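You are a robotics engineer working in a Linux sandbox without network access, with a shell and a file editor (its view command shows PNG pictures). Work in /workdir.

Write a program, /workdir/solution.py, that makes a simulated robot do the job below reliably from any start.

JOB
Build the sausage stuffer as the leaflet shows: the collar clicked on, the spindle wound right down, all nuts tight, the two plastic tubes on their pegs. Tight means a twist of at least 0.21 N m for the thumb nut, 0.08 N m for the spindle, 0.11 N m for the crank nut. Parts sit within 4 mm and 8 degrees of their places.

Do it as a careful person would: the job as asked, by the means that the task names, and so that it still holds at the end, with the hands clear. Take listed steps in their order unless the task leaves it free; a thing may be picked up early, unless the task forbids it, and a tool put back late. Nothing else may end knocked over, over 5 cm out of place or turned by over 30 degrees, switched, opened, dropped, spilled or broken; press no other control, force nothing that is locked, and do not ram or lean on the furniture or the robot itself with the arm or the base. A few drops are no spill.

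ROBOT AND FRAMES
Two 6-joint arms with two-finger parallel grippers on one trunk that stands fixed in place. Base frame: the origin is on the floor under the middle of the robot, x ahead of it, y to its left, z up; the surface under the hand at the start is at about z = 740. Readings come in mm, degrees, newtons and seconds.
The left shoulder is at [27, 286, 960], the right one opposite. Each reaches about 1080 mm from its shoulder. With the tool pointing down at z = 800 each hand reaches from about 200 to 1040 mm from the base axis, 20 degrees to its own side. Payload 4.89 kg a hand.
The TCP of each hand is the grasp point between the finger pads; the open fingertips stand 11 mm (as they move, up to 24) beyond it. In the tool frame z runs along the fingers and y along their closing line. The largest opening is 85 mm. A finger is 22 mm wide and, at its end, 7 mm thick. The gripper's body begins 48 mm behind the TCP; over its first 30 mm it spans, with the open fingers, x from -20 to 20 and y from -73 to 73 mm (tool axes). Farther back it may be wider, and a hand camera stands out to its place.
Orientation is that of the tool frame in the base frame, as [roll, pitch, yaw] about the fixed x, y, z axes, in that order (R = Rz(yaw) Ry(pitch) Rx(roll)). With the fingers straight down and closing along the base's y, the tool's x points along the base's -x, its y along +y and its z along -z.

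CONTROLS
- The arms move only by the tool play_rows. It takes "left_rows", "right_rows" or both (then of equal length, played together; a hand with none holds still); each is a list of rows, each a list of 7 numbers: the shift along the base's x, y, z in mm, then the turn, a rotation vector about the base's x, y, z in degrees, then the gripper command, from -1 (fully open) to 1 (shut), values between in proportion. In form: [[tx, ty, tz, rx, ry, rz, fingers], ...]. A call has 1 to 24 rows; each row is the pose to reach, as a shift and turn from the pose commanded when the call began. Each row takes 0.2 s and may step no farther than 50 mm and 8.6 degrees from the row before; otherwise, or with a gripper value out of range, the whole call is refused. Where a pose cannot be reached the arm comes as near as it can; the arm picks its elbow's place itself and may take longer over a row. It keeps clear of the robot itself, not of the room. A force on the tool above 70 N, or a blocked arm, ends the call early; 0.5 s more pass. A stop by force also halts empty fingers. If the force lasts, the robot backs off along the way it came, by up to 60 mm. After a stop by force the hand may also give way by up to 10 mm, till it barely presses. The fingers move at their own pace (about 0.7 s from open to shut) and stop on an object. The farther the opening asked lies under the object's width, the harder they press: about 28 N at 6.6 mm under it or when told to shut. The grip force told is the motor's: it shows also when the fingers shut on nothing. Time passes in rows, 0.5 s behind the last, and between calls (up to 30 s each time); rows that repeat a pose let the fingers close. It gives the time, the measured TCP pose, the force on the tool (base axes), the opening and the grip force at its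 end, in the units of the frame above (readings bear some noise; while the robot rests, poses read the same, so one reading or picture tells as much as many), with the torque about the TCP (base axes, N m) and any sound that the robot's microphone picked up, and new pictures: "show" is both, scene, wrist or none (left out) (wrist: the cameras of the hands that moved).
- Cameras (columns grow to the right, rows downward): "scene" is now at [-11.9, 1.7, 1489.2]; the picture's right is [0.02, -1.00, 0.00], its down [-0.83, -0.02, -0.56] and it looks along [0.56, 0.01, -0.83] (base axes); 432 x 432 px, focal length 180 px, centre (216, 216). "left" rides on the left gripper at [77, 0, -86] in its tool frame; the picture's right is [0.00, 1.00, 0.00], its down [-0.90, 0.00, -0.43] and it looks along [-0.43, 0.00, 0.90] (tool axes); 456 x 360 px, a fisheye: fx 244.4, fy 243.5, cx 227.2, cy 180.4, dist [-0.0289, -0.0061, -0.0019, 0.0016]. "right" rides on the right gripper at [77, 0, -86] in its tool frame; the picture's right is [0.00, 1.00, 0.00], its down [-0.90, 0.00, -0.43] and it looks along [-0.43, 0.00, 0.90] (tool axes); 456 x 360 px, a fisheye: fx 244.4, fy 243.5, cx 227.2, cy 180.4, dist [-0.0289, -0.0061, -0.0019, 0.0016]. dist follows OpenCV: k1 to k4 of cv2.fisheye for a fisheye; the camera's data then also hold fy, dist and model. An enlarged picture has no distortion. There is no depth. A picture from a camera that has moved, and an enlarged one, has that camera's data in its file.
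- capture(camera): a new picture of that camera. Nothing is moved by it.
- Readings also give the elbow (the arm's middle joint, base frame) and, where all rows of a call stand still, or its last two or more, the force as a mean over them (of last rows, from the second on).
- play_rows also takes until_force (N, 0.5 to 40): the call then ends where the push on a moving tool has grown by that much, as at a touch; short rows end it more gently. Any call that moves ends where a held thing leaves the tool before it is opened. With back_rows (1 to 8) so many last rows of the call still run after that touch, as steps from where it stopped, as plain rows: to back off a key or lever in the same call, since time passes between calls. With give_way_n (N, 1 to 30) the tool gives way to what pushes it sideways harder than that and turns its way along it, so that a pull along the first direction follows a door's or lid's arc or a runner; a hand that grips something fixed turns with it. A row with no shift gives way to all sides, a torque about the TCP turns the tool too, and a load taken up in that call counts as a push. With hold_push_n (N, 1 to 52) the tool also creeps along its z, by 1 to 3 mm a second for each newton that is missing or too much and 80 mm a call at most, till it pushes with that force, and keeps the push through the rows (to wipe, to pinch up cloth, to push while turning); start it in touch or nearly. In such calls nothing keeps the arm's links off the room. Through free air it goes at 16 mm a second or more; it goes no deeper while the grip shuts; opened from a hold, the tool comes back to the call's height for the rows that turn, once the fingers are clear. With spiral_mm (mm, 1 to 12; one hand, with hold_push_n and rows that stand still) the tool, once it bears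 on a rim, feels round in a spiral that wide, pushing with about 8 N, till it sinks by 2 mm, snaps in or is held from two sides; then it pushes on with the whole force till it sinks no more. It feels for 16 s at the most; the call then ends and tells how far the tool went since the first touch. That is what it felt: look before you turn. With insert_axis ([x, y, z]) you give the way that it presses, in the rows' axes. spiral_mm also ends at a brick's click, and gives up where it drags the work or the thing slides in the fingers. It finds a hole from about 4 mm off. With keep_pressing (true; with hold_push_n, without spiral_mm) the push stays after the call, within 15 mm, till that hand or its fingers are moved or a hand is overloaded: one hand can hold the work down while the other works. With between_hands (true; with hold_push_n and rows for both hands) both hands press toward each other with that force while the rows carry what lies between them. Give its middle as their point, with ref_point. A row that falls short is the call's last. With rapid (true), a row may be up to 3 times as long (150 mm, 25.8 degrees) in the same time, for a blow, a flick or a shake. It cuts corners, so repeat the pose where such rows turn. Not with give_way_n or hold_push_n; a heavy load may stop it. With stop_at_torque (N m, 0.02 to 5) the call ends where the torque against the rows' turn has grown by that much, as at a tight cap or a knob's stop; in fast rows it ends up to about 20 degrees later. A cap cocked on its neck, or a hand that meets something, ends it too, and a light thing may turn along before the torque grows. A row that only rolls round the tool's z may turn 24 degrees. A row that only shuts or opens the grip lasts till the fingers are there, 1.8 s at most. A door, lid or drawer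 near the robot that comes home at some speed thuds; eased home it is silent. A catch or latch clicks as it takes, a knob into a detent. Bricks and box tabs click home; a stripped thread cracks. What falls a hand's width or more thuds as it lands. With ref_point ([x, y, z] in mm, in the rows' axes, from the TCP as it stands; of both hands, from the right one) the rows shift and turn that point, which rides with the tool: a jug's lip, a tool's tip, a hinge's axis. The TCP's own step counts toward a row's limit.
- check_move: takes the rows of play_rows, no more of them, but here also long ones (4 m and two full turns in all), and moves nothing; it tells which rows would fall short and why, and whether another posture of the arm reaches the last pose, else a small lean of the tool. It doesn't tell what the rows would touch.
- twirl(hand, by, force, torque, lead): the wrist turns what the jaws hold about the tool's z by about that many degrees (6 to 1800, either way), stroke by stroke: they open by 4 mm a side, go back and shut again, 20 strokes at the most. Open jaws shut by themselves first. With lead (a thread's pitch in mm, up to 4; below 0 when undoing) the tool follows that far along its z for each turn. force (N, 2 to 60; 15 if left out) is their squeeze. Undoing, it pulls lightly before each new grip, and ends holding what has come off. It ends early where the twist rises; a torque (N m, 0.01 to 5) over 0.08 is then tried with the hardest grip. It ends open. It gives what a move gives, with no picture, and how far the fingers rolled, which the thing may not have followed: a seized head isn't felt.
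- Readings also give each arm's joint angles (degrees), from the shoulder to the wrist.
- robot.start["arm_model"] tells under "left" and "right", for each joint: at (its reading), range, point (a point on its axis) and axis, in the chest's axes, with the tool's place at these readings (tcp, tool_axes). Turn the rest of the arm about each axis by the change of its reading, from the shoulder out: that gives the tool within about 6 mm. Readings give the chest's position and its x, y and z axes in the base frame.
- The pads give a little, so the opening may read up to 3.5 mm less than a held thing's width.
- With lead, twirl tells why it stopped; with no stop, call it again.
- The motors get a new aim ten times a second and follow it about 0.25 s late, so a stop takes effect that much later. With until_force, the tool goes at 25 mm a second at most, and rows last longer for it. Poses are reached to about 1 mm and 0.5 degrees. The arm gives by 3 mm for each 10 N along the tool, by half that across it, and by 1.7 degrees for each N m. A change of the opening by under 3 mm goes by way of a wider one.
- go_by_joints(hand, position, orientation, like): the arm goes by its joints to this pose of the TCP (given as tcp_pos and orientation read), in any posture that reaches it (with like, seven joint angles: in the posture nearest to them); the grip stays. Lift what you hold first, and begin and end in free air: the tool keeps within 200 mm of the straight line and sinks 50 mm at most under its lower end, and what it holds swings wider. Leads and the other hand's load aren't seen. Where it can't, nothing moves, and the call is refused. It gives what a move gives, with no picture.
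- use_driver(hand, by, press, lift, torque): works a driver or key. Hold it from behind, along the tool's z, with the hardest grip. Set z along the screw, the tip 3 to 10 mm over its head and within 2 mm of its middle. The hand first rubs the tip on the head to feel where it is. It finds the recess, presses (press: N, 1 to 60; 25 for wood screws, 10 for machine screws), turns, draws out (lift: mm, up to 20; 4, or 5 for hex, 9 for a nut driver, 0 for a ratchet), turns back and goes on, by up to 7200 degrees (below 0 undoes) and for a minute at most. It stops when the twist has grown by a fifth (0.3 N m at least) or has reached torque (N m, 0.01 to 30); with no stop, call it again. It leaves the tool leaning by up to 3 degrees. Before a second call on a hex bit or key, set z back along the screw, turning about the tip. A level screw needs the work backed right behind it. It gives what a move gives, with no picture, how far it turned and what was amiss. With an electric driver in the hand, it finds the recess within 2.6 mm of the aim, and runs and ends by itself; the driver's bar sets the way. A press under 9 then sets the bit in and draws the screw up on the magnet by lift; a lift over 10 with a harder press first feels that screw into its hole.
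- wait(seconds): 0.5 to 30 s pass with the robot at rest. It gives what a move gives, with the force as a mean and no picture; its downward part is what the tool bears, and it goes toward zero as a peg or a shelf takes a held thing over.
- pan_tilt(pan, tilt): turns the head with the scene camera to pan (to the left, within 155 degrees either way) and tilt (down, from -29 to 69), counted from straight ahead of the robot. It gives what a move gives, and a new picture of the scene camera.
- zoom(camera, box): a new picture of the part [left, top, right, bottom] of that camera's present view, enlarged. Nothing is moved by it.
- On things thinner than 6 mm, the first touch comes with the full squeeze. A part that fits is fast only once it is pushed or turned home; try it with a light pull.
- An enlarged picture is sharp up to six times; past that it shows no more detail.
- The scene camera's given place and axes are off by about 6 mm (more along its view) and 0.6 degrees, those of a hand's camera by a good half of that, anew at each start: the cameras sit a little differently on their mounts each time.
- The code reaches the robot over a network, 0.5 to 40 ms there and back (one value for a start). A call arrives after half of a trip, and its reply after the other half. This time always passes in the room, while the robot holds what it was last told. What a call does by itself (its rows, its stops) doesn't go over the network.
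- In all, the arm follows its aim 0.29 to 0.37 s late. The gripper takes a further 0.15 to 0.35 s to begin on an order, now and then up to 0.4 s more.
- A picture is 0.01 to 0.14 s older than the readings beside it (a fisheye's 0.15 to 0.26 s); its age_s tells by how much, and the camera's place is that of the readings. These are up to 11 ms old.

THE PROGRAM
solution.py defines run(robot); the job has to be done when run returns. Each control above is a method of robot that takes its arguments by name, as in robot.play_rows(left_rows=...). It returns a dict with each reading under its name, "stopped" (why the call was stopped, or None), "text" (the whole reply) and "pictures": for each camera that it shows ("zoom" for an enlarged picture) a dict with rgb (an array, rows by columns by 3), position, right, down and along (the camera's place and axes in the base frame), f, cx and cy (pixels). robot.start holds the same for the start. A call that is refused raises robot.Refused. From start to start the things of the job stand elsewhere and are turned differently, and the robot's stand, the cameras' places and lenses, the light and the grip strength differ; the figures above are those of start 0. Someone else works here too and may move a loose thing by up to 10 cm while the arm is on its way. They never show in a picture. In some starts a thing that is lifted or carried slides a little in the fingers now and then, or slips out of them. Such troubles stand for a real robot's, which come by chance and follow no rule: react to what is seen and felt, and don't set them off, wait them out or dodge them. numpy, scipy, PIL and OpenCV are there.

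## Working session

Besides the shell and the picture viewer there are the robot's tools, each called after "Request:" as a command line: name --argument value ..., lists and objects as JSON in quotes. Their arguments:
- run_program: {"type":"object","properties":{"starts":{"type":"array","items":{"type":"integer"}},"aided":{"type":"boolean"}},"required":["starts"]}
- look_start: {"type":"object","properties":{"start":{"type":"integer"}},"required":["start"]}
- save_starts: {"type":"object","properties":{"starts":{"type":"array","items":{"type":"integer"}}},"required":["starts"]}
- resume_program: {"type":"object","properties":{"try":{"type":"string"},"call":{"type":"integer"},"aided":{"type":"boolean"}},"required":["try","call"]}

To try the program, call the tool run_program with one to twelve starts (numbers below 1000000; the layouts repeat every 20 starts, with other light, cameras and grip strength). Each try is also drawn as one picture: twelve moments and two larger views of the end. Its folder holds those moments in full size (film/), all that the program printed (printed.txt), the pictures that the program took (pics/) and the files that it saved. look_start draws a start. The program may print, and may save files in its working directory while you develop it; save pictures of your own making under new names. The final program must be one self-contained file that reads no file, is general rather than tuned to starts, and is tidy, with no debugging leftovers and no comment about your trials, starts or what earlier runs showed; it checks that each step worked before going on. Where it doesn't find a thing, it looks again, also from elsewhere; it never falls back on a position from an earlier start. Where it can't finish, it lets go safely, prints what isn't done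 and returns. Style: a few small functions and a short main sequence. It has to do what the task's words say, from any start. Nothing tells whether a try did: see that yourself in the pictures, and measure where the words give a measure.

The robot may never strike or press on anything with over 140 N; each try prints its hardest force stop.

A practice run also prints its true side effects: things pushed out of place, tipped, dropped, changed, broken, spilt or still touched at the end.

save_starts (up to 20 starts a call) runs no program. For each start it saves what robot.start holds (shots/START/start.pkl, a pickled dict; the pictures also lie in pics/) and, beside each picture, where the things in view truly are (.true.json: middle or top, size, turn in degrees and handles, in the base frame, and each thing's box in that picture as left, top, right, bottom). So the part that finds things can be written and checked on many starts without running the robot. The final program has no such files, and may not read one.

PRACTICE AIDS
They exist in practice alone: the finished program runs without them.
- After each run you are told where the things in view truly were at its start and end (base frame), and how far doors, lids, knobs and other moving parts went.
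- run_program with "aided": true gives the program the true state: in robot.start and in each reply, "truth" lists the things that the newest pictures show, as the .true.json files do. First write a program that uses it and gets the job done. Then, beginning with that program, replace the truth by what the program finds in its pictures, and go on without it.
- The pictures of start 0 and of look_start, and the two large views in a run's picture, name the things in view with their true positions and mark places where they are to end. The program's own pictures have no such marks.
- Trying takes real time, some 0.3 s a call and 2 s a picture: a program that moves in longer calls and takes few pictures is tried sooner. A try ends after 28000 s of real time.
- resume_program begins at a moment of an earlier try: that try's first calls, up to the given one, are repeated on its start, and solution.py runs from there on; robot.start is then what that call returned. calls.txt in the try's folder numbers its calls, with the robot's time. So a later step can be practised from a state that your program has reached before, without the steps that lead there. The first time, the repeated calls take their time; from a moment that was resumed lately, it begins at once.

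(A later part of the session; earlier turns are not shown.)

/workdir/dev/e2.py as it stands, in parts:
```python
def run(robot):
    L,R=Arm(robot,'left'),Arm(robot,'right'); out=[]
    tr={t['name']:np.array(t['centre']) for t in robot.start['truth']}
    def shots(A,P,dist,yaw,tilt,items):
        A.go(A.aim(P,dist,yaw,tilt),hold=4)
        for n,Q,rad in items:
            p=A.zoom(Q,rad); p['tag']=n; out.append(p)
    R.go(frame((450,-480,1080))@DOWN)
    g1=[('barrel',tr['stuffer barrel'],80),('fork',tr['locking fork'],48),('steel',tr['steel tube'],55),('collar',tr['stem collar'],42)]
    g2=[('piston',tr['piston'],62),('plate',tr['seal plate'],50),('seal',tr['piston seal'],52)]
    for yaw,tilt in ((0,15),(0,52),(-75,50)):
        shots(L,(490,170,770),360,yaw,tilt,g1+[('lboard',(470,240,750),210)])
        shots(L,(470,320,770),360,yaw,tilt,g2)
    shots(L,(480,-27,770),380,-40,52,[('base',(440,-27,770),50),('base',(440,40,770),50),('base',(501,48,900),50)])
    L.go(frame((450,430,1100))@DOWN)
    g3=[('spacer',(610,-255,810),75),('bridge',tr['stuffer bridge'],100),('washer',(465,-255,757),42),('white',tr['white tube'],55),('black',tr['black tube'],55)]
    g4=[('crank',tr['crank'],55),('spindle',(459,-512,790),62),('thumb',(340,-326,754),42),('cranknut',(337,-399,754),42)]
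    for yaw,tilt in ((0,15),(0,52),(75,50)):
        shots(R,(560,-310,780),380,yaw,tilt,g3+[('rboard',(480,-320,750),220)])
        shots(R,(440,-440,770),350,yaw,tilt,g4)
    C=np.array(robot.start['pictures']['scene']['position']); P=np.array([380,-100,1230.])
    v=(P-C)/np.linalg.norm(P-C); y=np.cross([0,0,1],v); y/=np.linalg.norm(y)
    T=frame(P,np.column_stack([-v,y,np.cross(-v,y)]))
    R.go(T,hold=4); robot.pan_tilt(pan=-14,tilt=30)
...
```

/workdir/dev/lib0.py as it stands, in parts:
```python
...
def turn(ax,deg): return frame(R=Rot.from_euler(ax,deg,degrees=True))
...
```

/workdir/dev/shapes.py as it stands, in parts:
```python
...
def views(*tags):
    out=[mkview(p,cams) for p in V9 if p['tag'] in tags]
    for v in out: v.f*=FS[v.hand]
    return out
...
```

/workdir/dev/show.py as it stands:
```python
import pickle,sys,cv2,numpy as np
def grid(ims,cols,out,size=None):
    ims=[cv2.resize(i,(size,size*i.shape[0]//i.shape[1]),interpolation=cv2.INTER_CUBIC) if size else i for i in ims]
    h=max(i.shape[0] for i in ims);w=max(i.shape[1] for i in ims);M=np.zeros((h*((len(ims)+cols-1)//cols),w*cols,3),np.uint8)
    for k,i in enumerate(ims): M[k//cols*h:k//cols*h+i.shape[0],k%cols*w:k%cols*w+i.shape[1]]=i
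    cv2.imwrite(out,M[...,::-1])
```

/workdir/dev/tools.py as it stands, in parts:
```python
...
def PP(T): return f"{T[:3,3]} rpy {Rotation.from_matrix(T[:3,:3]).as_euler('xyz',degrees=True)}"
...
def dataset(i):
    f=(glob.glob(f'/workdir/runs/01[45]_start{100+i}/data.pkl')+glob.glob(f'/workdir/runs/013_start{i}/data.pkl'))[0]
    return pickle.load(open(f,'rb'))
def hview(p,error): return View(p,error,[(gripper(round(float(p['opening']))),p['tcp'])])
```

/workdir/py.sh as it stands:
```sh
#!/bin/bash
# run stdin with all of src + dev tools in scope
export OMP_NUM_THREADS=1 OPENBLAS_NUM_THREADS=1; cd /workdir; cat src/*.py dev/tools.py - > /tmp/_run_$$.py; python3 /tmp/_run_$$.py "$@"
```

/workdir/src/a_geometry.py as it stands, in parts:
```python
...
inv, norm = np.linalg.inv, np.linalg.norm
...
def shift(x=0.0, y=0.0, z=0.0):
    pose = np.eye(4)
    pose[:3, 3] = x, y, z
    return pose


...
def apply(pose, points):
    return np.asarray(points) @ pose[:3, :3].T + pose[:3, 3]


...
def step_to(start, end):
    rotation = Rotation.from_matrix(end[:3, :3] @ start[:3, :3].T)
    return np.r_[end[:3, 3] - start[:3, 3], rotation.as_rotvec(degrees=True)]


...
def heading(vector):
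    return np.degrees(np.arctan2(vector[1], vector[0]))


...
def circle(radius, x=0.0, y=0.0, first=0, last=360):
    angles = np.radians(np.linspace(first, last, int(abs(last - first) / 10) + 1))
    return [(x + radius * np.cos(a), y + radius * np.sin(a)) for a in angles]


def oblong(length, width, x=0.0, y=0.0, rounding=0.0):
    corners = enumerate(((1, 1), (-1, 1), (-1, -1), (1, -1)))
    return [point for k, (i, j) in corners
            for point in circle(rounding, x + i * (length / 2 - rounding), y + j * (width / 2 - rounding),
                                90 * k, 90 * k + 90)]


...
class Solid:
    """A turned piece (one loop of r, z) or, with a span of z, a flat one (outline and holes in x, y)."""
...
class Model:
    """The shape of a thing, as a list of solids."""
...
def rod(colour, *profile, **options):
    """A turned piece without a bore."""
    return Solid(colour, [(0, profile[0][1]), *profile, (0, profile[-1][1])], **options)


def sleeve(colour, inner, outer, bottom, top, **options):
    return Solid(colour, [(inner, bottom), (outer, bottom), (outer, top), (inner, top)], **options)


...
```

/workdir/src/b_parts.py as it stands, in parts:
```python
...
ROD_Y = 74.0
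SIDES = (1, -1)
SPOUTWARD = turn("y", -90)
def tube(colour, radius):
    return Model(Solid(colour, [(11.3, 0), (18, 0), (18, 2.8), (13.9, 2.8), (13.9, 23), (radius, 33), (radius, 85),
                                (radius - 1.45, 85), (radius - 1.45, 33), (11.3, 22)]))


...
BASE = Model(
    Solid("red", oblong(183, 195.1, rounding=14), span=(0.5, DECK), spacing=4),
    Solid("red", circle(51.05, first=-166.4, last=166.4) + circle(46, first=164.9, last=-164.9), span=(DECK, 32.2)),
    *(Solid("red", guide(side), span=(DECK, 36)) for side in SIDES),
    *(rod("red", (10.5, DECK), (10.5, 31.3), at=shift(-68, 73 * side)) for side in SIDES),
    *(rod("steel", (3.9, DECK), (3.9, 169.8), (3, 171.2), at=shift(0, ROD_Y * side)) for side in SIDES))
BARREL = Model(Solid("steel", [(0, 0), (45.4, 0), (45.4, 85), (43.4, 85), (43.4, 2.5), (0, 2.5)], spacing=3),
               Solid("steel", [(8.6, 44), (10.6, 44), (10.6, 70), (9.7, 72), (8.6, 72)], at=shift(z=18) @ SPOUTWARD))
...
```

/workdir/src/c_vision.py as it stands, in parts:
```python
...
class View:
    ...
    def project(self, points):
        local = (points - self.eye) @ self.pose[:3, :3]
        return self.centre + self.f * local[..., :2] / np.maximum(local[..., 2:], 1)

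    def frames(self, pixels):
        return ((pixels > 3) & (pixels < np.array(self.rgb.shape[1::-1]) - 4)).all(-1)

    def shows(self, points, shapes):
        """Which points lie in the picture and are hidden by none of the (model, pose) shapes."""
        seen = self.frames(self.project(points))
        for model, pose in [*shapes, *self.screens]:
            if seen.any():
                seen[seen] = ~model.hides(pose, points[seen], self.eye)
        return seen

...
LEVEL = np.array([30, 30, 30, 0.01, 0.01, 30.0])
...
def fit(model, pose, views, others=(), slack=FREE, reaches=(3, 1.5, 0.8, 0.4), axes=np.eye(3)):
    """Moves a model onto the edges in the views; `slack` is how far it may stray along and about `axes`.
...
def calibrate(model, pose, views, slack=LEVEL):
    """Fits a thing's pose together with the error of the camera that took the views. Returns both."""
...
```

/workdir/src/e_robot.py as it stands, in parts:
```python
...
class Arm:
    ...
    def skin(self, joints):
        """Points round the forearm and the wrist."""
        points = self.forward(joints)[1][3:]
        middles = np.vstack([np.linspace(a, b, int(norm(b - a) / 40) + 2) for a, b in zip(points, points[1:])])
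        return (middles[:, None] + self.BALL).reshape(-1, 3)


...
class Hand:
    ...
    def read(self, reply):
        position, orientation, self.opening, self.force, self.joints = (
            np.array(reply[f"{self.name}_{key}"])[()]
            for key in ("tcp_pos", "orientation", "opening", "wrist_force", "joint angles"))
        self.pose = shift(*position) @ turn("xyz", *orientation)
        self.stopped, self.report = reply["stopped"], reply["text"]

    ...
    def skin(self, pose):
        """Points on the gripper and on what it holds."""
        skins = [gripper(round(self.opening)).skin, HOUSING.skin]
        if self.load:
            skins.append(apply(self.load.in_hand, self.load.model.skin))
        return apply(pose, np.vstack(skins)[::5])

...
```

View /workdir/v/a.png

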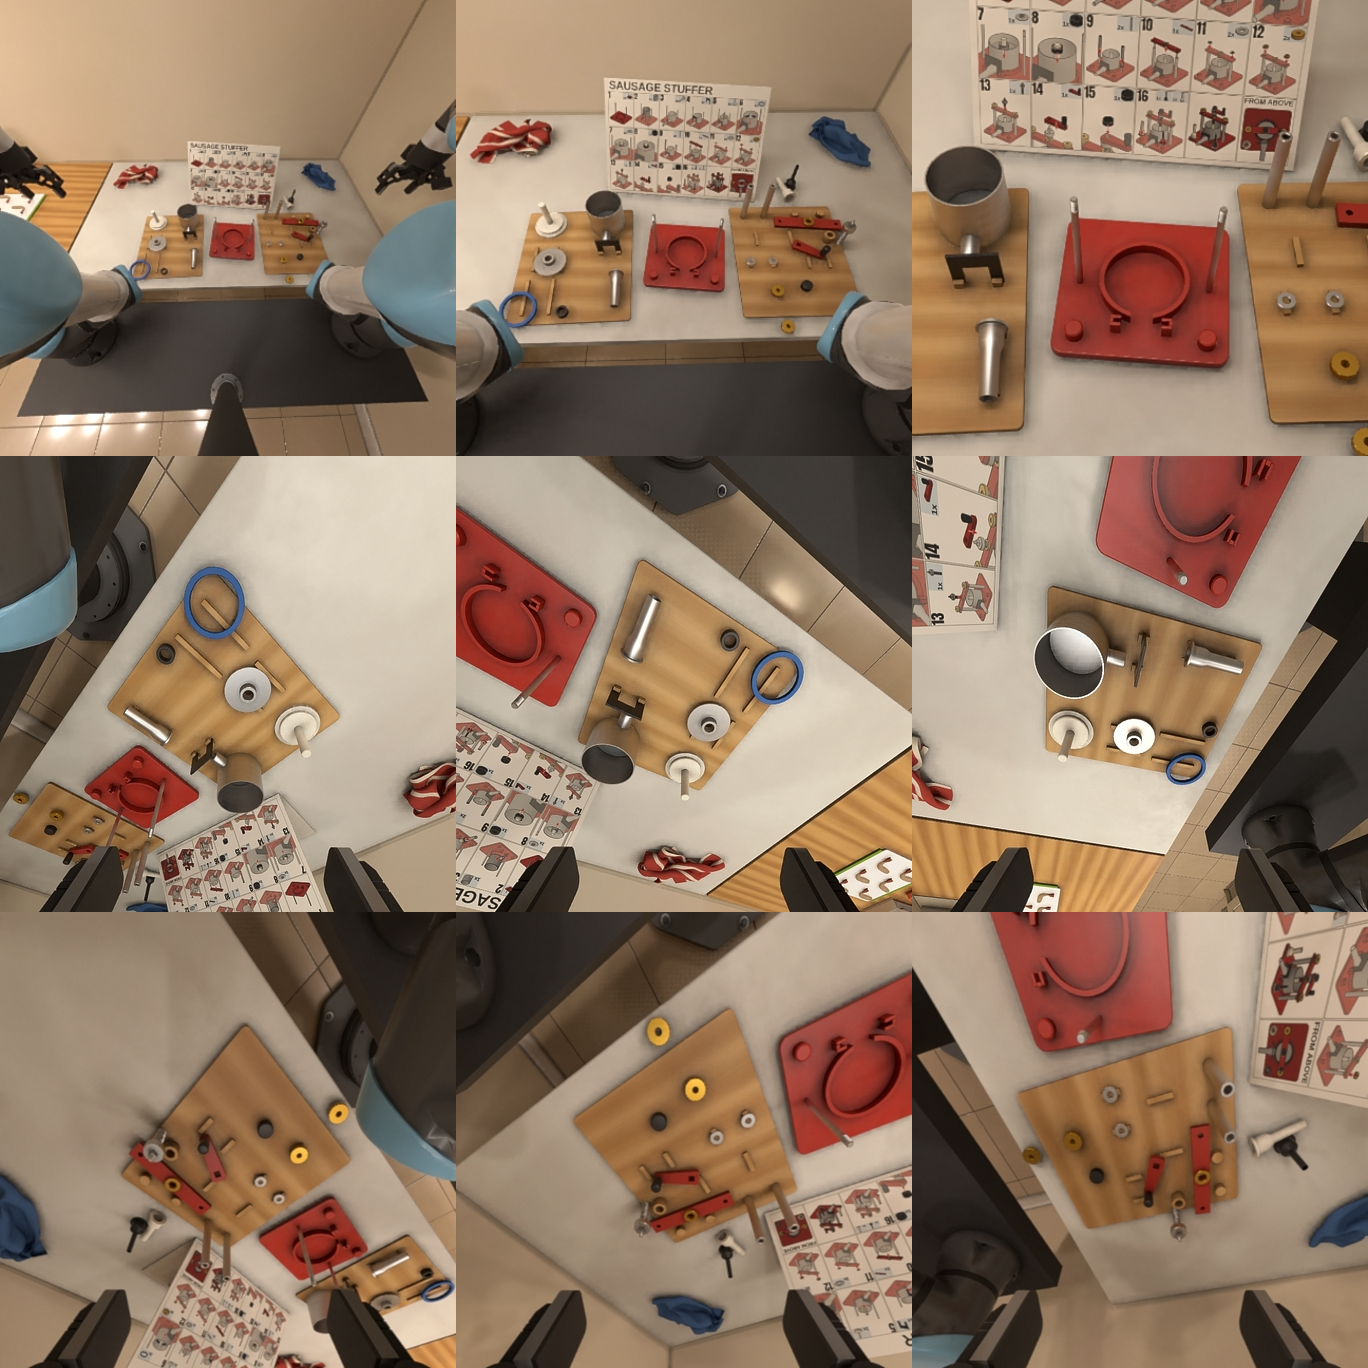

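```bash
cd /workdir && python3 - <<'EOF'
import re
s=open('src/b_parts.py').read()
i=s.index('BARREL = ')
s=s[:i]+'''BARREL = Model(Solid("steel", [(0, 0), (45, 0), (45, 84.7), (43, 84.7), (43, 2.5), (0, 2.5)], spacing=3),
               sleeve("steel", 8.9, 10.2, 44, 71.2, at=shift(z=17.7) @ SPOUTWARD))
STEEL_TUBE, WHITE_TUBE, BLACK_TUBE = tube("steel", 10), tube("white", 7.4), tube("black", 5.05)
FORK = Model(Solid("black", [(-29.4, 0), (-14.9, 0), (-14.9, 34.2), (14.9, 34.2), (14.9, 0), (29.4, 0), (29.4, 57.6),
                             (-29.4, 57.6)], span=(-1.85, 1.85), at=turn("xyz", 90, 0, 90)))
PISTON = Model(rod("white", (40.9, 0), (40.9, 7.4), (33, 7.4), (33, 15), (7.85, 15), (7.85, 90.5), (6.9, 91.6)))
SEAL = Model(sleeve("blue", 33.7, 41.2, 0, 7.8))
PLATE = Model(Solid("steel", [(9, 0), (38.6, 0), (38.6, 2.7), (13.85, 2.7), (13.85, 17.8), (9, 17.8)]))
COLLAR = Model(sleeve("black", 8.55, 13.3, 0, 13.6, spacing=1.5))
SPACER = Model(sleeve("steel", 4.75, 7.9, 0, 124.7))
BRIDGE = Model(Solid("red", oblong(29.8, 175.8), circle(9), *(circle(4.6, 0, ROD_Y * side) for side in SIDES),
                     span=(0, 11.7)),
               sleeve("brass", 7.9, 13.4, 1, 18.8))
WASHER = Model(sleeve("steel", 5.1, 10.5, 0, 2.9, spacing=1.2))
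THUMB_NUT = Model(sleeve("brass", 4.65, 14.7, 0, 10, spacing=1.5))
SPINDLE = Model(rod("steel", (6.8, 0), (6.8, 61), (14.65, 61), (14.65, 75)),
                Solid("steel", oblong(9.6, 9.6), span=(75, 86.6), spacing=1),
                rod("steel", (2.75, 86.6), (2.75, 97.6), spacing=1.2))
CRANK = Model(Solid("red", circle(5, -8, 8.4, 90, 180) + circle(5, -8, -8.4, 180, 270) + [(8, -13.4)]
                    + circle(10, 59.5, 0, -87, 87) + [(8, 13.4)], oblong(11, 11), span=(0, 11.9)),
              rod("black", (6.8, 11.9), (9.2, 41.7), (8.2, 44.5), (6.2, 45.7), at=shift(59.2)))
CRANK_NUT = Model(rod("black", (12.85, 0), (12.85, 14.2), (11, 16), spacing=1.5))
'''
s=s.replace('''[(11.3, 0), (18, 0), (18, 2.8), (13.9, 2.8), (13.9, 23), (radius, 33), (radius, 85),
                                (radius - 1.45, 85), (radius - 1.45, 33), (11.3, 22)]''','''[(11.3, 0), (17.8, 0), (17.8, 2.8), (13.8, 2.8), (13.8, 22.8), (radius, 32.8),
                                (radius, 84.7), (radius - 1.5, 84.7), (radius - 1.5, 32.8), (11.3, 22)]''')
open('src/b_parts.py','w').write(s)
EOF
./py.sh <<'EOF'
import pickle
S={}
for i in range(20):
    d=dataset(i); o=dict(scene=d['scene'],truth=d['start']['truth'],start=d['start'])
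    for n in ('left','right'):
        vs=[hview(p,np.zeros(7)) for p in d[n]['cal']]
        pose,err=calibrate(BASE,d[n]['base'],vs)
        o[n]=dict(base=pose,error=err,cal=d[n]['cal'],survey=d[n]['survey'])
    S[i]=o
    print(i,PP(o['left']['base']),step_to(o['left']['base'],o['right']['base']))
pickle.dump(S,open('dev/set.pkl','wb'))
EOF
cat >> dev/tools.py <<'EOF'
import functools
@functools.cache
def SET(): return pickle.load(open('/workdir/dev/set.pkl','rb'))
def sviews(i,n,kind='survey'): d=SET()[i][n]; return [hview(p,d['error']) for p in d[kind]]
def save(ims,cols,name='v/a.png',size=None):
    size=size or ims[0].shape[1::-1]
    ims=[cv2.resize(i,size,interpolation=cv2.INTER_AREA) for i in ims]
    while len(ims)%cols: ims.append(0*ims[0])
    cv2.imwrite(name,np.vstack([np.hstack(ims[i:i+cols]) for i in range(0,len(ims),cols)])[...,::-1])
EOF
ls -la dev/set.pkl
```

```text
0 [439.36 -37.74 738.64] rpy [ 0.02 -0.01 -6.28] [-0.44 -0.14 -0.36  0.   -0.    0.11]
1 [ 664.46 -135.66  739.11] rpy [0.03 0.02 2.57] [-0.45 -0.01 -0.53 -0.01 -0.02 -0.03]
2 [500.12 -26.09 739.09] rpy [-0.02 -0.01  1.18] [ 0.03 -0.43 -0.13 -0.    0.01  0.3 ]
3 [ 678.94 -179.87  738.88] rpy [ 0.   -0.01 -0.14] [ 0.18 -0.23 -0.18  0.01  0.    0.1 ]
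4 [ 530.97 -129.41  738.62] rpy [ 0.    0.   -0.17] [-0.2   0.24  0.36 -0.01  0.01  0.24]
5 [591.25 -25.6  738.84] rpy [-0.    0.01 -0.21] [ 0.06 -0.29 -0.16 -0.01  0.01  0.11]
6 [506.79 -64.18 738.89] rpy [-0.02 -0.02  0.8 ] [ 0.61  0.12 -0.41  0.    0.    0.01]
7 [579.22  19.48 738.69] rpy [ 0.01  0.   -0.33] [ 0.17 -0.2   0.31 -0.01  0.    0.2 ]
8 [530.03  21.18 738.99] rpy [ 0.01 -0.01 -0.37] [-0.24 -0.22 -0.31 -0.    0.01  0.41]
9 [561.74 -17.49 738.48] rpy [ 0.01  0.01 -4.17] [-0.01  0.42  0.25 -0.01 -0.01  0.34]
10 [554.9  -97.07 738.  ] rpy [ 0.   -0.02 -2.28] [ 0.2   0.04  0.65 -0.01  0.03  0.31]
11 [ 638.4  -184.05  738.74] rpy [-0.01  0.03  7.9 ] [-0.06 -0.26 -0.25 -0.01  0.01 -0.2 ]
12 [482.65 -77.15 738.38] rpy [ -0.01   0.   173.71] [ 0.33 -0.22  0.22 -0.02  0.   -0.04]
13 [499.21 -35.9  738.14] rpy [ 0.    0.01 -0.57] [ 0.54  0.03  0.04 -0.01  0.    0.52]
14 [ 565.03 -162.99  738.47] rpy [ 0.02  0.02 -1.84] [ 0.42 -0.34 -0.09 -0.   -0.01  0.31]
15 [ 568.04 -138.31  738.95] rpy [ 0.01  0.01 -1.42] [-0.17 -0.35 -0.7  -0.02 -0.02  0.5 ]
16 [516.72 -66.12 738.68] rpy [ 0.02 -0.01  4.35] [-0.26  0.43 -0.01 -0.01  0.    0.26]
17 [520.92  29.44 738.59] rpy [-0.01 -0.01  1.96] [ 0.41  0.13 -0.25 -0.    0.   -0.11]
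18 [ 669.15 -137.11  738.63] rpy [0.01 0.01 0.48] [ 0.02 -0.45 -0.3  -0.01 -0.    0.23]
19 [462.68 -78.41 739.19] rpy [ 0.02 -0.01 -0.35] [-0.22 -0.43 -0.86 -0.01 -0.01 -0.02]
-rw-r--r-- 1 agent agent 264472777 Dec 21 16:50 dev/set.pkl
```

```bash
cd /workdir && ./py.sh <<'EOF'
ims={'left':[], 'right':[]}; F={}
for i in range(20):
    d=SET()[i]; T=d['truth']; z=d['left']['base'][2,3]
    def P(n): return [np.array(t['centre']) for t in T if t['name']==n]
    vs=sviews(i,'left')
    pi=fit(PISTON,shift(*P('piston')[0][:2],z+8),vs,slack=np.array([5,5,.1,.01,.01,.01]))[0][:3,3]
    f=[t for t in T if t['name']=='locking fork'][0]
    fo=fit(FORK,shift(*f['centre'][:2],z+8)@turn('z',f['yaw']+90),vs,slack=np.array([5,5,.1,.01,.01,2]))[0]
    st=P('steel tube')[0]
    L=shift(*pi)@turn('z',heading(pi-fo[:3,3])-heading([91.7,160]))
    vr=sviews(i,'right')
    sp=[fit(SPACER,shift(*p[:2],z+8),vr,slack=np.array([5,5,.1,.01,.01,.01]))[0][:3,3] for p in P('spacer')]
    wa=[fit(WASHER,shift(*p[:2],z+16),vr,slack=np.array([5,5,.1,.01,.01,.01]))[0][:3,3] for p in P('washer')]
    R=shift(*np.mean(sp,0))@turn('z',heading(np.mean(sp,0)-np.mean(wa,0)))
    print(i,'L',L[:2,3]-d['left']['base'][:2,3],round(heading(L[:3,0]),1),apply(inv(L),fo[:3,3])[:2],round(heading(fo[:3,0])-heading(L[:3,0]),1),apply(inv(L),st)[:2],'R',R[:2,3]-d['left']['base'][:2,3],round(heading(R[:3,0]),1),apply(inv(R),sp)[0,:2],apply(inv(R),wa)[0,:2],len(sp),len(wa))
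    F[i]=(L,R)
    for n,fr,v,w,h in (('left',L,vs,(-290,60),(-230,80)),('right',R,vr,(-300,50),(-260,60))):
        for vv in v:
            xs=np.arange(w[0],w[1],1/2.5); ys=np.arange(h[1],h[0],-1/2.5); X,Y=np.meshgrid(xs,ys)
            px=vv.project(apply(fr@shift(z=8),np.stack([X,Y,0*X],-1))).astype(np.float32)
            im=cv2.remap(vv.rgb,px,None,cv2.INTER_CUBIC).astype(np.float32); im*=np.array([170,130,80])/np.median(im.reshape(-1,3),0)
            ims[n].append(im.clip(0,255).astype(np.uint8))
pickle.dump(F,open('dev/frames.pkl','wb'))
out=[]
for n,w,h in (('left',(-290,60),(-230,80)),('right',(-300,50),(-260,60))):
    im=np.median(np.stack(ims[n]),0).astype(np.uint8); im=((im.astype(float)-[170,130,80])*2+[170,130,80]).clip(0,255).astype(np.uint8)
    for x in range(-280,60,20):
        u=int((x-w[0])*2.5); cv2.putText(im,str(x),(u-12,10),0,.33,(0,0,0),1,cv2.LINE_AA)
        for y in range(-240,80,20):
            v=int((h[1]-y)*2.5); cv2.drawMarker(im,(u,v),(0,0,255),cv2.MARKER_CROSS,3); cv2.putText(im,str(y),(0,v+3),0,.33,(0,0,0),1,cv2.LINE_AA)
    out.append(im[:775])
save(out,2)
EOF
```

```text
0 L [102.2  353.27] 1.4 [ -91.89 -160.34] 0.2 [-202.91 -181.79] R [ 120.57 -188.28] -0.2 [-0.13 27.53] [-144.89   27.45] 2 2
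1 L [ 63.75 352.39] 2.7 [ -91.73 -160.05] 0.3 [-202.05 -181.33] R [  95.74 -191.41] -0.3 [ 0.01 27.49] [-144.85   27.44] 2 2
2 L [ 96.53 346.72] -0.1 [ -91.68 -159.96] 0.2 [-202.42 -180.88] R [ 108.74 -200.28] 0.2 [ 0.11 27.53] [-144.77   27.5 ] 2 2
3 L [ 61.17 346.87] -4.8 [ -91.84 -160.25] -0.0 [-201.7  -180.53] R [  80.06 -197.9 ] -0.1 [-0.05 27.39] [-144.8    27.48] 2 2
4 L [ 67.8  346.61] -0.1 [ -91.67 -159.95] 0.3 [-203.43 -180.58] R [  79.82 -197.1 ] 0.1 [-0.01 27.5 ] [-145.11   27.48] 2 2
5 L [105.34 346.31] 0.6 [ -91.74 -160.08] 0.0 [-201.62 -179.45] R [ 117.67 -202.3 ] -0.0 [ 0.07 27.54] [-144.97   27.47] 2 2
6 L [ 86.08 334.18] 0.6 [ -91.69 -159.97] 0.6 [-203.85 -178.77] R [ 103.9  -214.14] 0.1 [ 0.02 27.44] [-144.47   27.5 ] 2 2
7 L [ 67.6  349.55] -0.2 [ -91.75 -160.09] 0.2 [-202.21 -179.73] R [  80.22 -198.08] -0.2 [ 0.01 27.53] [-144.79   27.5 ] 2 2
8 L [ 68.17 361.86] -1.4 [ -91.85 -160.26] 0.1 [-201.86 -181.97] R [  79.25 -197.56] 0.1 [-0.03 27.43] [-144.59   27.41] 2 2
9 L [ 72.91 346.14] 2.2 [ -91.78 -160.13] 0.3 [-203.83 -179.83] R [  99.05 -209.21] 0.1 [ 0.12 27.52] [-144.79   27.46] 2 2
10 L [ 93.35 365.14] -0.3 [ -91.71 -160.03] -0.1 [-203.38 -179.07] R [ 105.61 -180.58] 0.2 [-0.14 27.43] [-144.91   27.45] 2 2
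11 L [103.51 353.25] -2.2 [ -91.61 -159.84] 0.8 [-202.21 -180.03] R [ 119.39 -192.29] 0.5 [ 0.13 27.55] [-144.85   27.45] 2 2
12 L [158.19 341.16] -2.7 [ -91.72 -160.03] 0.6 [-202.74 -179.59] R [ 176.98 -201.16] 0.0 [ 0.06 27.51] [-145.01   27.47] 2 2
13 L [ 84.2  336.38] -3.9 [ -91.75 -160.08] -0.3 [-201.72 -178.62] R [ 110.55 -192.93] 0.1 [-0.03 27.53] [-145.13   27.44] 2 2
14 L [ 81.55 332.52] -0.2 [ -91.74 -160.06] -0.1 [-201.81 -180.39] R [  94.02 -214.64] 0.0 [ 0.15 27.51] [-144.67   27.48] 2 2
15 L [ 78.97 359.  ] -0.3 [ -91.79 -160.16] 0.5 [-202.18 -181.62] R [  90.82 -187.64] 0.3 [ 0.   27.41] [-144.59   27.44] 2 2
16 L [ 80.88 344.34] -0.2 [ -91.85 -160.26] 0.4 [-204.03 -180.86] R [  94.51 -210.5 ] 0.0 [ 0.13 27.58] [-144.51   27.45] 2 2
17 L [ 74.98 339.95] 0.2 [ -91.55 -159.73] 1.2 [-202.55 -178.65] R [  87.96 -207.83] 0.2 [ 0.02 27.5 ] [-144.61   27.47] 2 2
18 L [ 63.91 353.64] -1.1 [ -91.73 -160.06] 0.4 [-201.6  -180.45] R [  79.13 -187.65] 1.4 [ 0.04 27.45] [-144.66   27.45] 2 2
19 L [ 83.74 349.77] -0.1 [ -91.78 -160.14] 0.4 [-202.19 -181.61] R [  96.86 -198.32] -0.1 [ 0.01 27.51] [-144.95   27.45] 2 2
```

View /workdir/v/a.png

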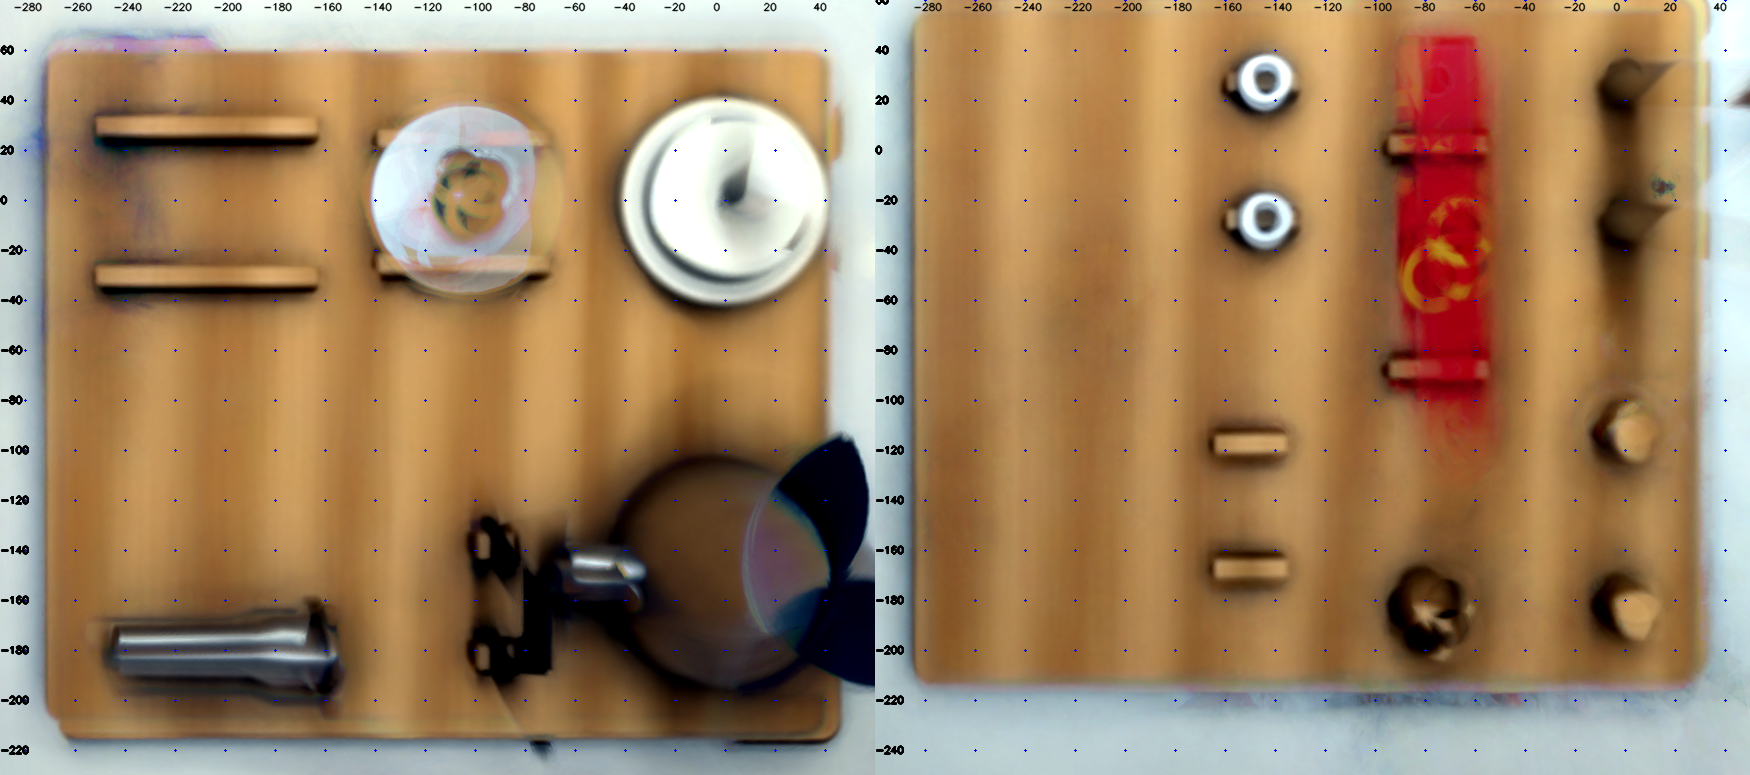

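```bash
cd /workdir && cat > /tmp/x.py <<'EOF'
NAMES={'stuffer barrel':BARREL,'piston':PISTON,'piston seal':SEAL,'seal plate':PLATE,'stuffer bridge':BRIDGE,'spacer':SPACER,'washer':WASHER,'white tube':WHITE_TUBE,'black tube':BLACK_TUBE,'crank':CRANK,'stem collar':COLLAR,'locking fork':FORK,'steel tube':STEEL_TUBE}
F=pickle.load(open('dev/frames.pkl','rb'))
data={}
for i in range(20):
    d=SET()[i]; z=d['left']['base'][2,3]
    for n in ('left','right'):
        vs=sviews(i,n); shapes=[(BASE,d[n]['base'])]; fr=F[i][n=='right']
        for t in d['truth']:
            if t['name'] in NAMES and t['tilt']<3 and (t['centre'][1]>d['left']['base'][1,3])==(n=='left'):
                m=NAMES[t['name']]; best=None
                for yaw in (0,180) if t['name']=='crank' else (90,):
                    R=turn('z',t['yaw']+yaw); p=shift(*(np.array(t['centre'])+[0,0,z-740]))@R@shift(*-m.middle)
                    r=fit(m,p,vs,slack=LEVEL)
                    if best is None or r[1]>best[1]: best=r
                if best[1]>.25: shapes.append((m,best[0]))
        for v in vs:
            g=np.stack(np.meshgrid(np.arange(-280,160,8.),np.arange(-330,170,8.),[-8.]),-1).reshape(-1,3); g=apply(fr,g)
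            loc=apply(inv(fr),g); on=(loc[:,0]>-265)&(loc[:,0]<25)&(loc[:,1]>-205)&(loc[:,1]<50); off=(loc[:,0]>55)|(loc[:,1]>70)|(loc[:,1]<-225)
            g[on,2]+=8
            ok=v.shows(g,shapes); px=np.rint(v.project(g)).astype(int)
            rgb=cv2.GaussianBlur(v.rgb,(0,0),.7).astype(float)
            tb=rgb[px[ok&off,1],px[ok&off,0]]; white=np.median(tb,0); wd=rgb[px[ok&on,1],px[ok&on,0]]
            if v is vs[1]: print(i,n,white,np.median(wd,0),np.median(wd,0)/white)
            def put(k,c): data.setdefault(k,[]).append((c+8)/(white+8))
            put('table',tb[::10]); put('wood',wd[::5])
            for m,p in shapes:
                pts=apply(p,m.skin[::7]); ok=v.shows(pts,shapes); px=np.rint(v.project(pts[ok])).astype(int); c=rgb[px[:,1],px[:,0]]
                name=[k for k in NAMES if NAMES[k] is m]; name=name[0] if name else 'base'
                for col in set(m.colours): 
                    q=c[m.colours[::7][ok]==col]; put(name+' '+col,q[::len(q)//40+1])
data={k:np.vstack(v) for k,v in data.items()}
pickle.dump(data,open('dev/colours.pkl','wb'))
ims=[]
for k,c in sorted(data.items()):
    l=np.log(c); L=l.mean(1); a=l[:,0]-l[:,1]; b=l[:,1]-l[:,2]
    print(f'{k:22s}',len(c),*[np.percentile(x,[5,25,50,75,95]) for x in (L,a,b)])
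EOF
./py.sh < /tmp/x.py
```

```text
0 left [203. 191. 173.] [177. 135.  86.] [0.87 0.71 0.5 ]
0 right [164. 144. 123.] [152. 106.  63.] [0.93 0.74 0.51]
1 left [233. 224. 206.] [206. 160. 107.] [0.88 0.71 0.52]
1 right [181. 165. 148.] [177. 132.  82.] [0.98 0.8  0.55]
2 left [213. 195. 176.] [188. 139.  89.] [0.88 0.71 0.51]
2 right [162. 146. 131.] [153. 110.  68.] [0.94 0.75 0.52]
3 left [197. 197. 183.] [172. 140.  95.] [0.87 0.71 0.52]
3 right [254. 252. 237.] [240. 196. 130.] [0.94 0.78 0.55]
4 left [206. 188. 170.] [176. 131.  86.] [0.85 0.7  0.51]
4 right [153. 137. 121.] [146. 104.  63.] [0.95 0.76 0.52]
5 left [199. 196. 185.] [171. 136.  92.] [0.86 0.69 0.5 ]
5 right [136. 123. 107.] [128.  91.  54.] [0.94 0.74 0.5 ]
6 left [224. 206. 185.] [202. 150.  96.] [0.9  0.73 0.52]
6 right [158. 142. 125.] [141.  99.  59.] [0.89 0.7  0.47]
7 left [255.  254.  235.5] [251.5 191.  124. ] [0.99 0.75 0.53]
7 right [162. 146. 127.] [161. 116.  70.] [0.99 0.79 0.55]
8 left [192. 181. 163.] [171. 129.  82.] [0.89 0.71 0.5 ]
8 right [133. 122. 106.] [124.  89.  54.] [0.93 0.73 0.51]
9 left [238. 227. 209.] [213. 166. 109.] [0.89 0.73 0.52]
9 right [141. 130. 114.] [135.  99.  60.] [0.96 0.76 0.53]
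10 left [199. 182. 168.] [177. 131.  84.] [0.89 0.72 0.5 ]
10 right [159. 141. 124.] [146. 102.  63.] [0.92 0.72 0.51]
11 left [223. 212. 188.] [197. 152.  96.] [0.88 0.72 0.51]
11 right [192. 180. 160.] [180. 136.  84.] [0.94 0.76 0.53]
12 left [221. 217. 211.] [193. 153. 106.] [0.87 0.71 0.5 ]
12 right [141. 129. 117.] [131.  94.  58.] [0.93 0.73 0.5 ]
13 left [227. 215. 192.] [202. 153.  98.] [0.89 0.71 0.51]
13 right [180. 165. 146.] [169. 125.  76.] [0.94 0.76 0.52]
14 left [212. 191. 167.] [184. 134.  84.] [0.87 0.7  0.5 ]
14 right [181. 152. 129.] [171. 114.  66.] [0.94 0.75 0.51]
15 left [193. 185. 178.] [174. 135.  93.] [0.9  0.73 0.52]
15 right [151. 144. 136.] [144. 109.  71.] [0.95 0.76 0.52]
16 left [173. 157. 143.] [156. 115.  72.] [0.9  0.73 0.5 ]
16 right [170. 150. 132.] [155. 109.  66.] [0.91 0.73 0.5 ]
17 left [213. 194. 173.] [186. 137.  88.] [0.87 0.71 0.51]
17 right [156. 143. 127.] [145. 105.  64.] [0.93 0.73 0.5 ]
18 left [185. 169. 152.] [163. 120.  77.] [0.88 0.71 0.51]
18 right [147. 132. 114.] [136.  95.  57.] [0.93 0.72 0.5 ]
19 left [233. 212. 194.] [206. 153. 100.] [0.88 0.72 0.52]
19 right [155. 141. 131.] [144. 104.  67.] [0.93 0.74 0.51]
base red               4723 [-1.94 -1.25 -0.9  -0.63 -0.35] [0.37 0.63 0.86 1.05 1.46] [-0.05 -0.    0.06  0.12  0.23]
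base steel             4098 [-1.31 -0.97 -0.75 -0.56 -0.18] [0.02 0.33 0.56 0.74 0.98] [-0.02  0.02  0.06  0.09  0.17]
black tube black       1684 [-1.78 -1.45 -1.21 -0.83 -0.35] [-0.01  0.02  0.05  0.12  0.21] [-0.02  0.01  0.04  0.11  0.28]
crank black            1232 [-1.63 -1.34 -1.14 -0.82 -0.37] [-0.01  0.03  0.15  0.34  0.68] [-0.03  0.01  0.04  0.11  0.26]
crank red              1561 [-1.41 -1.05 -0.86 -0.65 -0.32] [0.12 0.36 0.57 0.86 1.03] [-0.02  0.02  0.09  0.15  0.34]
locking fork black     2035 [-1.66 -1.49 -1.3  -0.99 -0.62] [0.1  0.18 0.21 0.25 0.31] [0.09 0.23 0.29 0.37 0.49]
piston seal blue       218 [-1.28 -0.93 -0.75 -0.64 -0.49] [-0.47 -0.41 -0.28 -0.17 -0.08] [-0.5  -0.47 -0.36 -0.26 -0.16]
piston white           2368 [-0.53 -0.28 -0.1   0.04  0.12] [-0.02  0.    0.02  0.06  0.12] [-0.    0.02  0.04  0.08  0.16]
seal plate steel       1444 [-0.93 -0.22 -0.03  0.1   0.24] [-0.08 -0.04 -0.01  0.01  0.08] [-0.09 -0.06 -0.03 -0.    0.07]
spacer steel           4125 [-0.76 -0.59 -0.49 -0.3  -0.09] [0.02 0.09 0.18 0.22 0.26] [0.   0.06 0.2  0.32 0.37]
stem collar black      1960 [-1.96 -1.44 -1.12 -0.87 -0.63] [-0.01  0.06  0.13  0.19  0.28] [-0.02  0.04  0.14  0.24  0.4 ]
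stuffer barrel steel   2314 [-1.23 -1.05 -0.8  -0.57 -0.03] [-0.03  0.02  0.07  0.18  0.24] [-0.06 -0.    0.04  0.2   0.34]
stuffer bridge brass   1516 [-1.82 -1.16 -0.83 -0.59 -0.37] [0.21 0.27 0.38 0.55 0.83] [0.47 0.63 0.72 0.84 1.1 ]
stuffer bridge red     2127 [-1.39 -0.95 -0.77 -0.65 -0.42] [0.31 0.55 0.78 0.9  1.02] [0.   0.07 0.13 0.25 0.44]
table                  19130 [-0.45 -0.09 -0.    0.05  0.16] [-0.02 -0.01 -0.    0.01  0.08] [-0.03 -0.01 -0.    0.01  0.04]
washer steel           3200 [-0.48 -0.29 -0.08  0.1   0.27] [-0.03 -0.    0.03  0.06  0.11] [-0.06 -0.03  0.01  0.05  0.13]
white tube white       1834 [-0.62 -0.31 -0.15 -0.02  0.08] [0.01 0.03 0.05 0.09 0.14] [0.01 0.04 0.07 0.11 0.18]
wood                   24031 [-0.84 -0.49 -0.37 -0.28 -0.17] [0.12 0.19 0.2  0.23 0.27] [0.14 0.29 0.32 0.35 0.41]
```

```bash
cd /workdir && ./py.sh <<'EOF'
for i in (0,3,5,7,12):
    d=SET()[i]
    for n in ('left','right'):
        print(i,n,*[np.percentile(p['rgb'].reshape(-1,3),85,axis=0).astype(int) for p in [d['start']['pictures'][n]]+d[n]['cal']+d[n]['survey']])
    print('  scene',*[np.percentile(p['rgb'].reshape(-1,3),85,axis=0).astype(int) for p in d['scene']])
V9=pickle.load(open('runs/009_start2/views.pkl','rb'))
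ps=[p for p in V9 if p['tag'] in('collar','washer','bridge','plate','white','spacer')][::2]
print(len(V9),sorted(set(p['tag'] for p in V9)))
save([p['rgb'] for p in V9[::len(V9)//24][:24]],8,size=(200,200))
EOF
```

```text
0 left [205 191 172] [188 176 160] [178 167 151] [178 167 151] [171 161 145] [202 190 172] [215 203 184] [209 194 175] [209 194 175]
0 right [182 158 137] [168 150 133] [189 168 149] [194 173 153] [181 160 141] [187 167 147] [169 147 127] [182 161 141] [181 159 140]
  scene [207 174 142] [198 171 151] [200 180 158]
3 left [231 230 217] [229 229 216] [230 229 217] [221 221 210] [210 210 198] [251 252 238] [200 201 187] [198 196 183] [227 224 210]
3 right [255 254 244] [255 255 255] [255 255 255] [255 255 255] [255 255 255] [255 255 255] [254 252 236] [255 255 254] [255 255 254]
  scene [255 236 198] [255 252 234] [255 255 240]
5 left [206 202 190] [173 168 159] [188 184 174] [163 159 151] [171 167 157] [171 169 160] [219 217 205] [205 198 187] [184 179 169]
5 right [159 142 124] [147 133 119] [150 136 122] [162 147 132] [169 152 136] [155 141 127] [144 125 109] [158 143 128] [150 135 120]
  scene [144 122  98] [146 126 110] [149 136 120]
7 left [255 247 220] [242 219 195] [232 213 189] [244 223 198] [228 208 184] [255 241 215] [255 255 240] [255 255 237] [255 255 238]
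7 right [209 184 163] [183 165 147] [196 177 157] [186 170 151] [195 175 156] [202 183 163] [180 159 139] [185 168 148] [169 153 135]
  scene [196 164 131] [198 170 150] [204 183 161]
12 left [205 201 195] [184 181 176] [192 189 184] [193 189 186] [186 179 174] [180 175 172] [226 222 215] [219 214 208] [222 218 212]
12 right [166 151 138] [177 164 152] [175 162 150] [172 156 145] [171 158 145] [177 162 151] [160 145 132] [150 134 122] [154 140 128]
  scene [192 161 133] [189 172 158] [190 175 159]
67 ['barrel', 'base', 'black', 'bridge', 'collar', 'crank', 'cranknut', 'fork', 'grip', 'gripown', 'gripside', 'gripsideown', 'lboard', 'piston', 'plate', 'rboard', 'seal', 'spacer', 'spindle', 'steel', 'thumb', 'washer', 'white']
```

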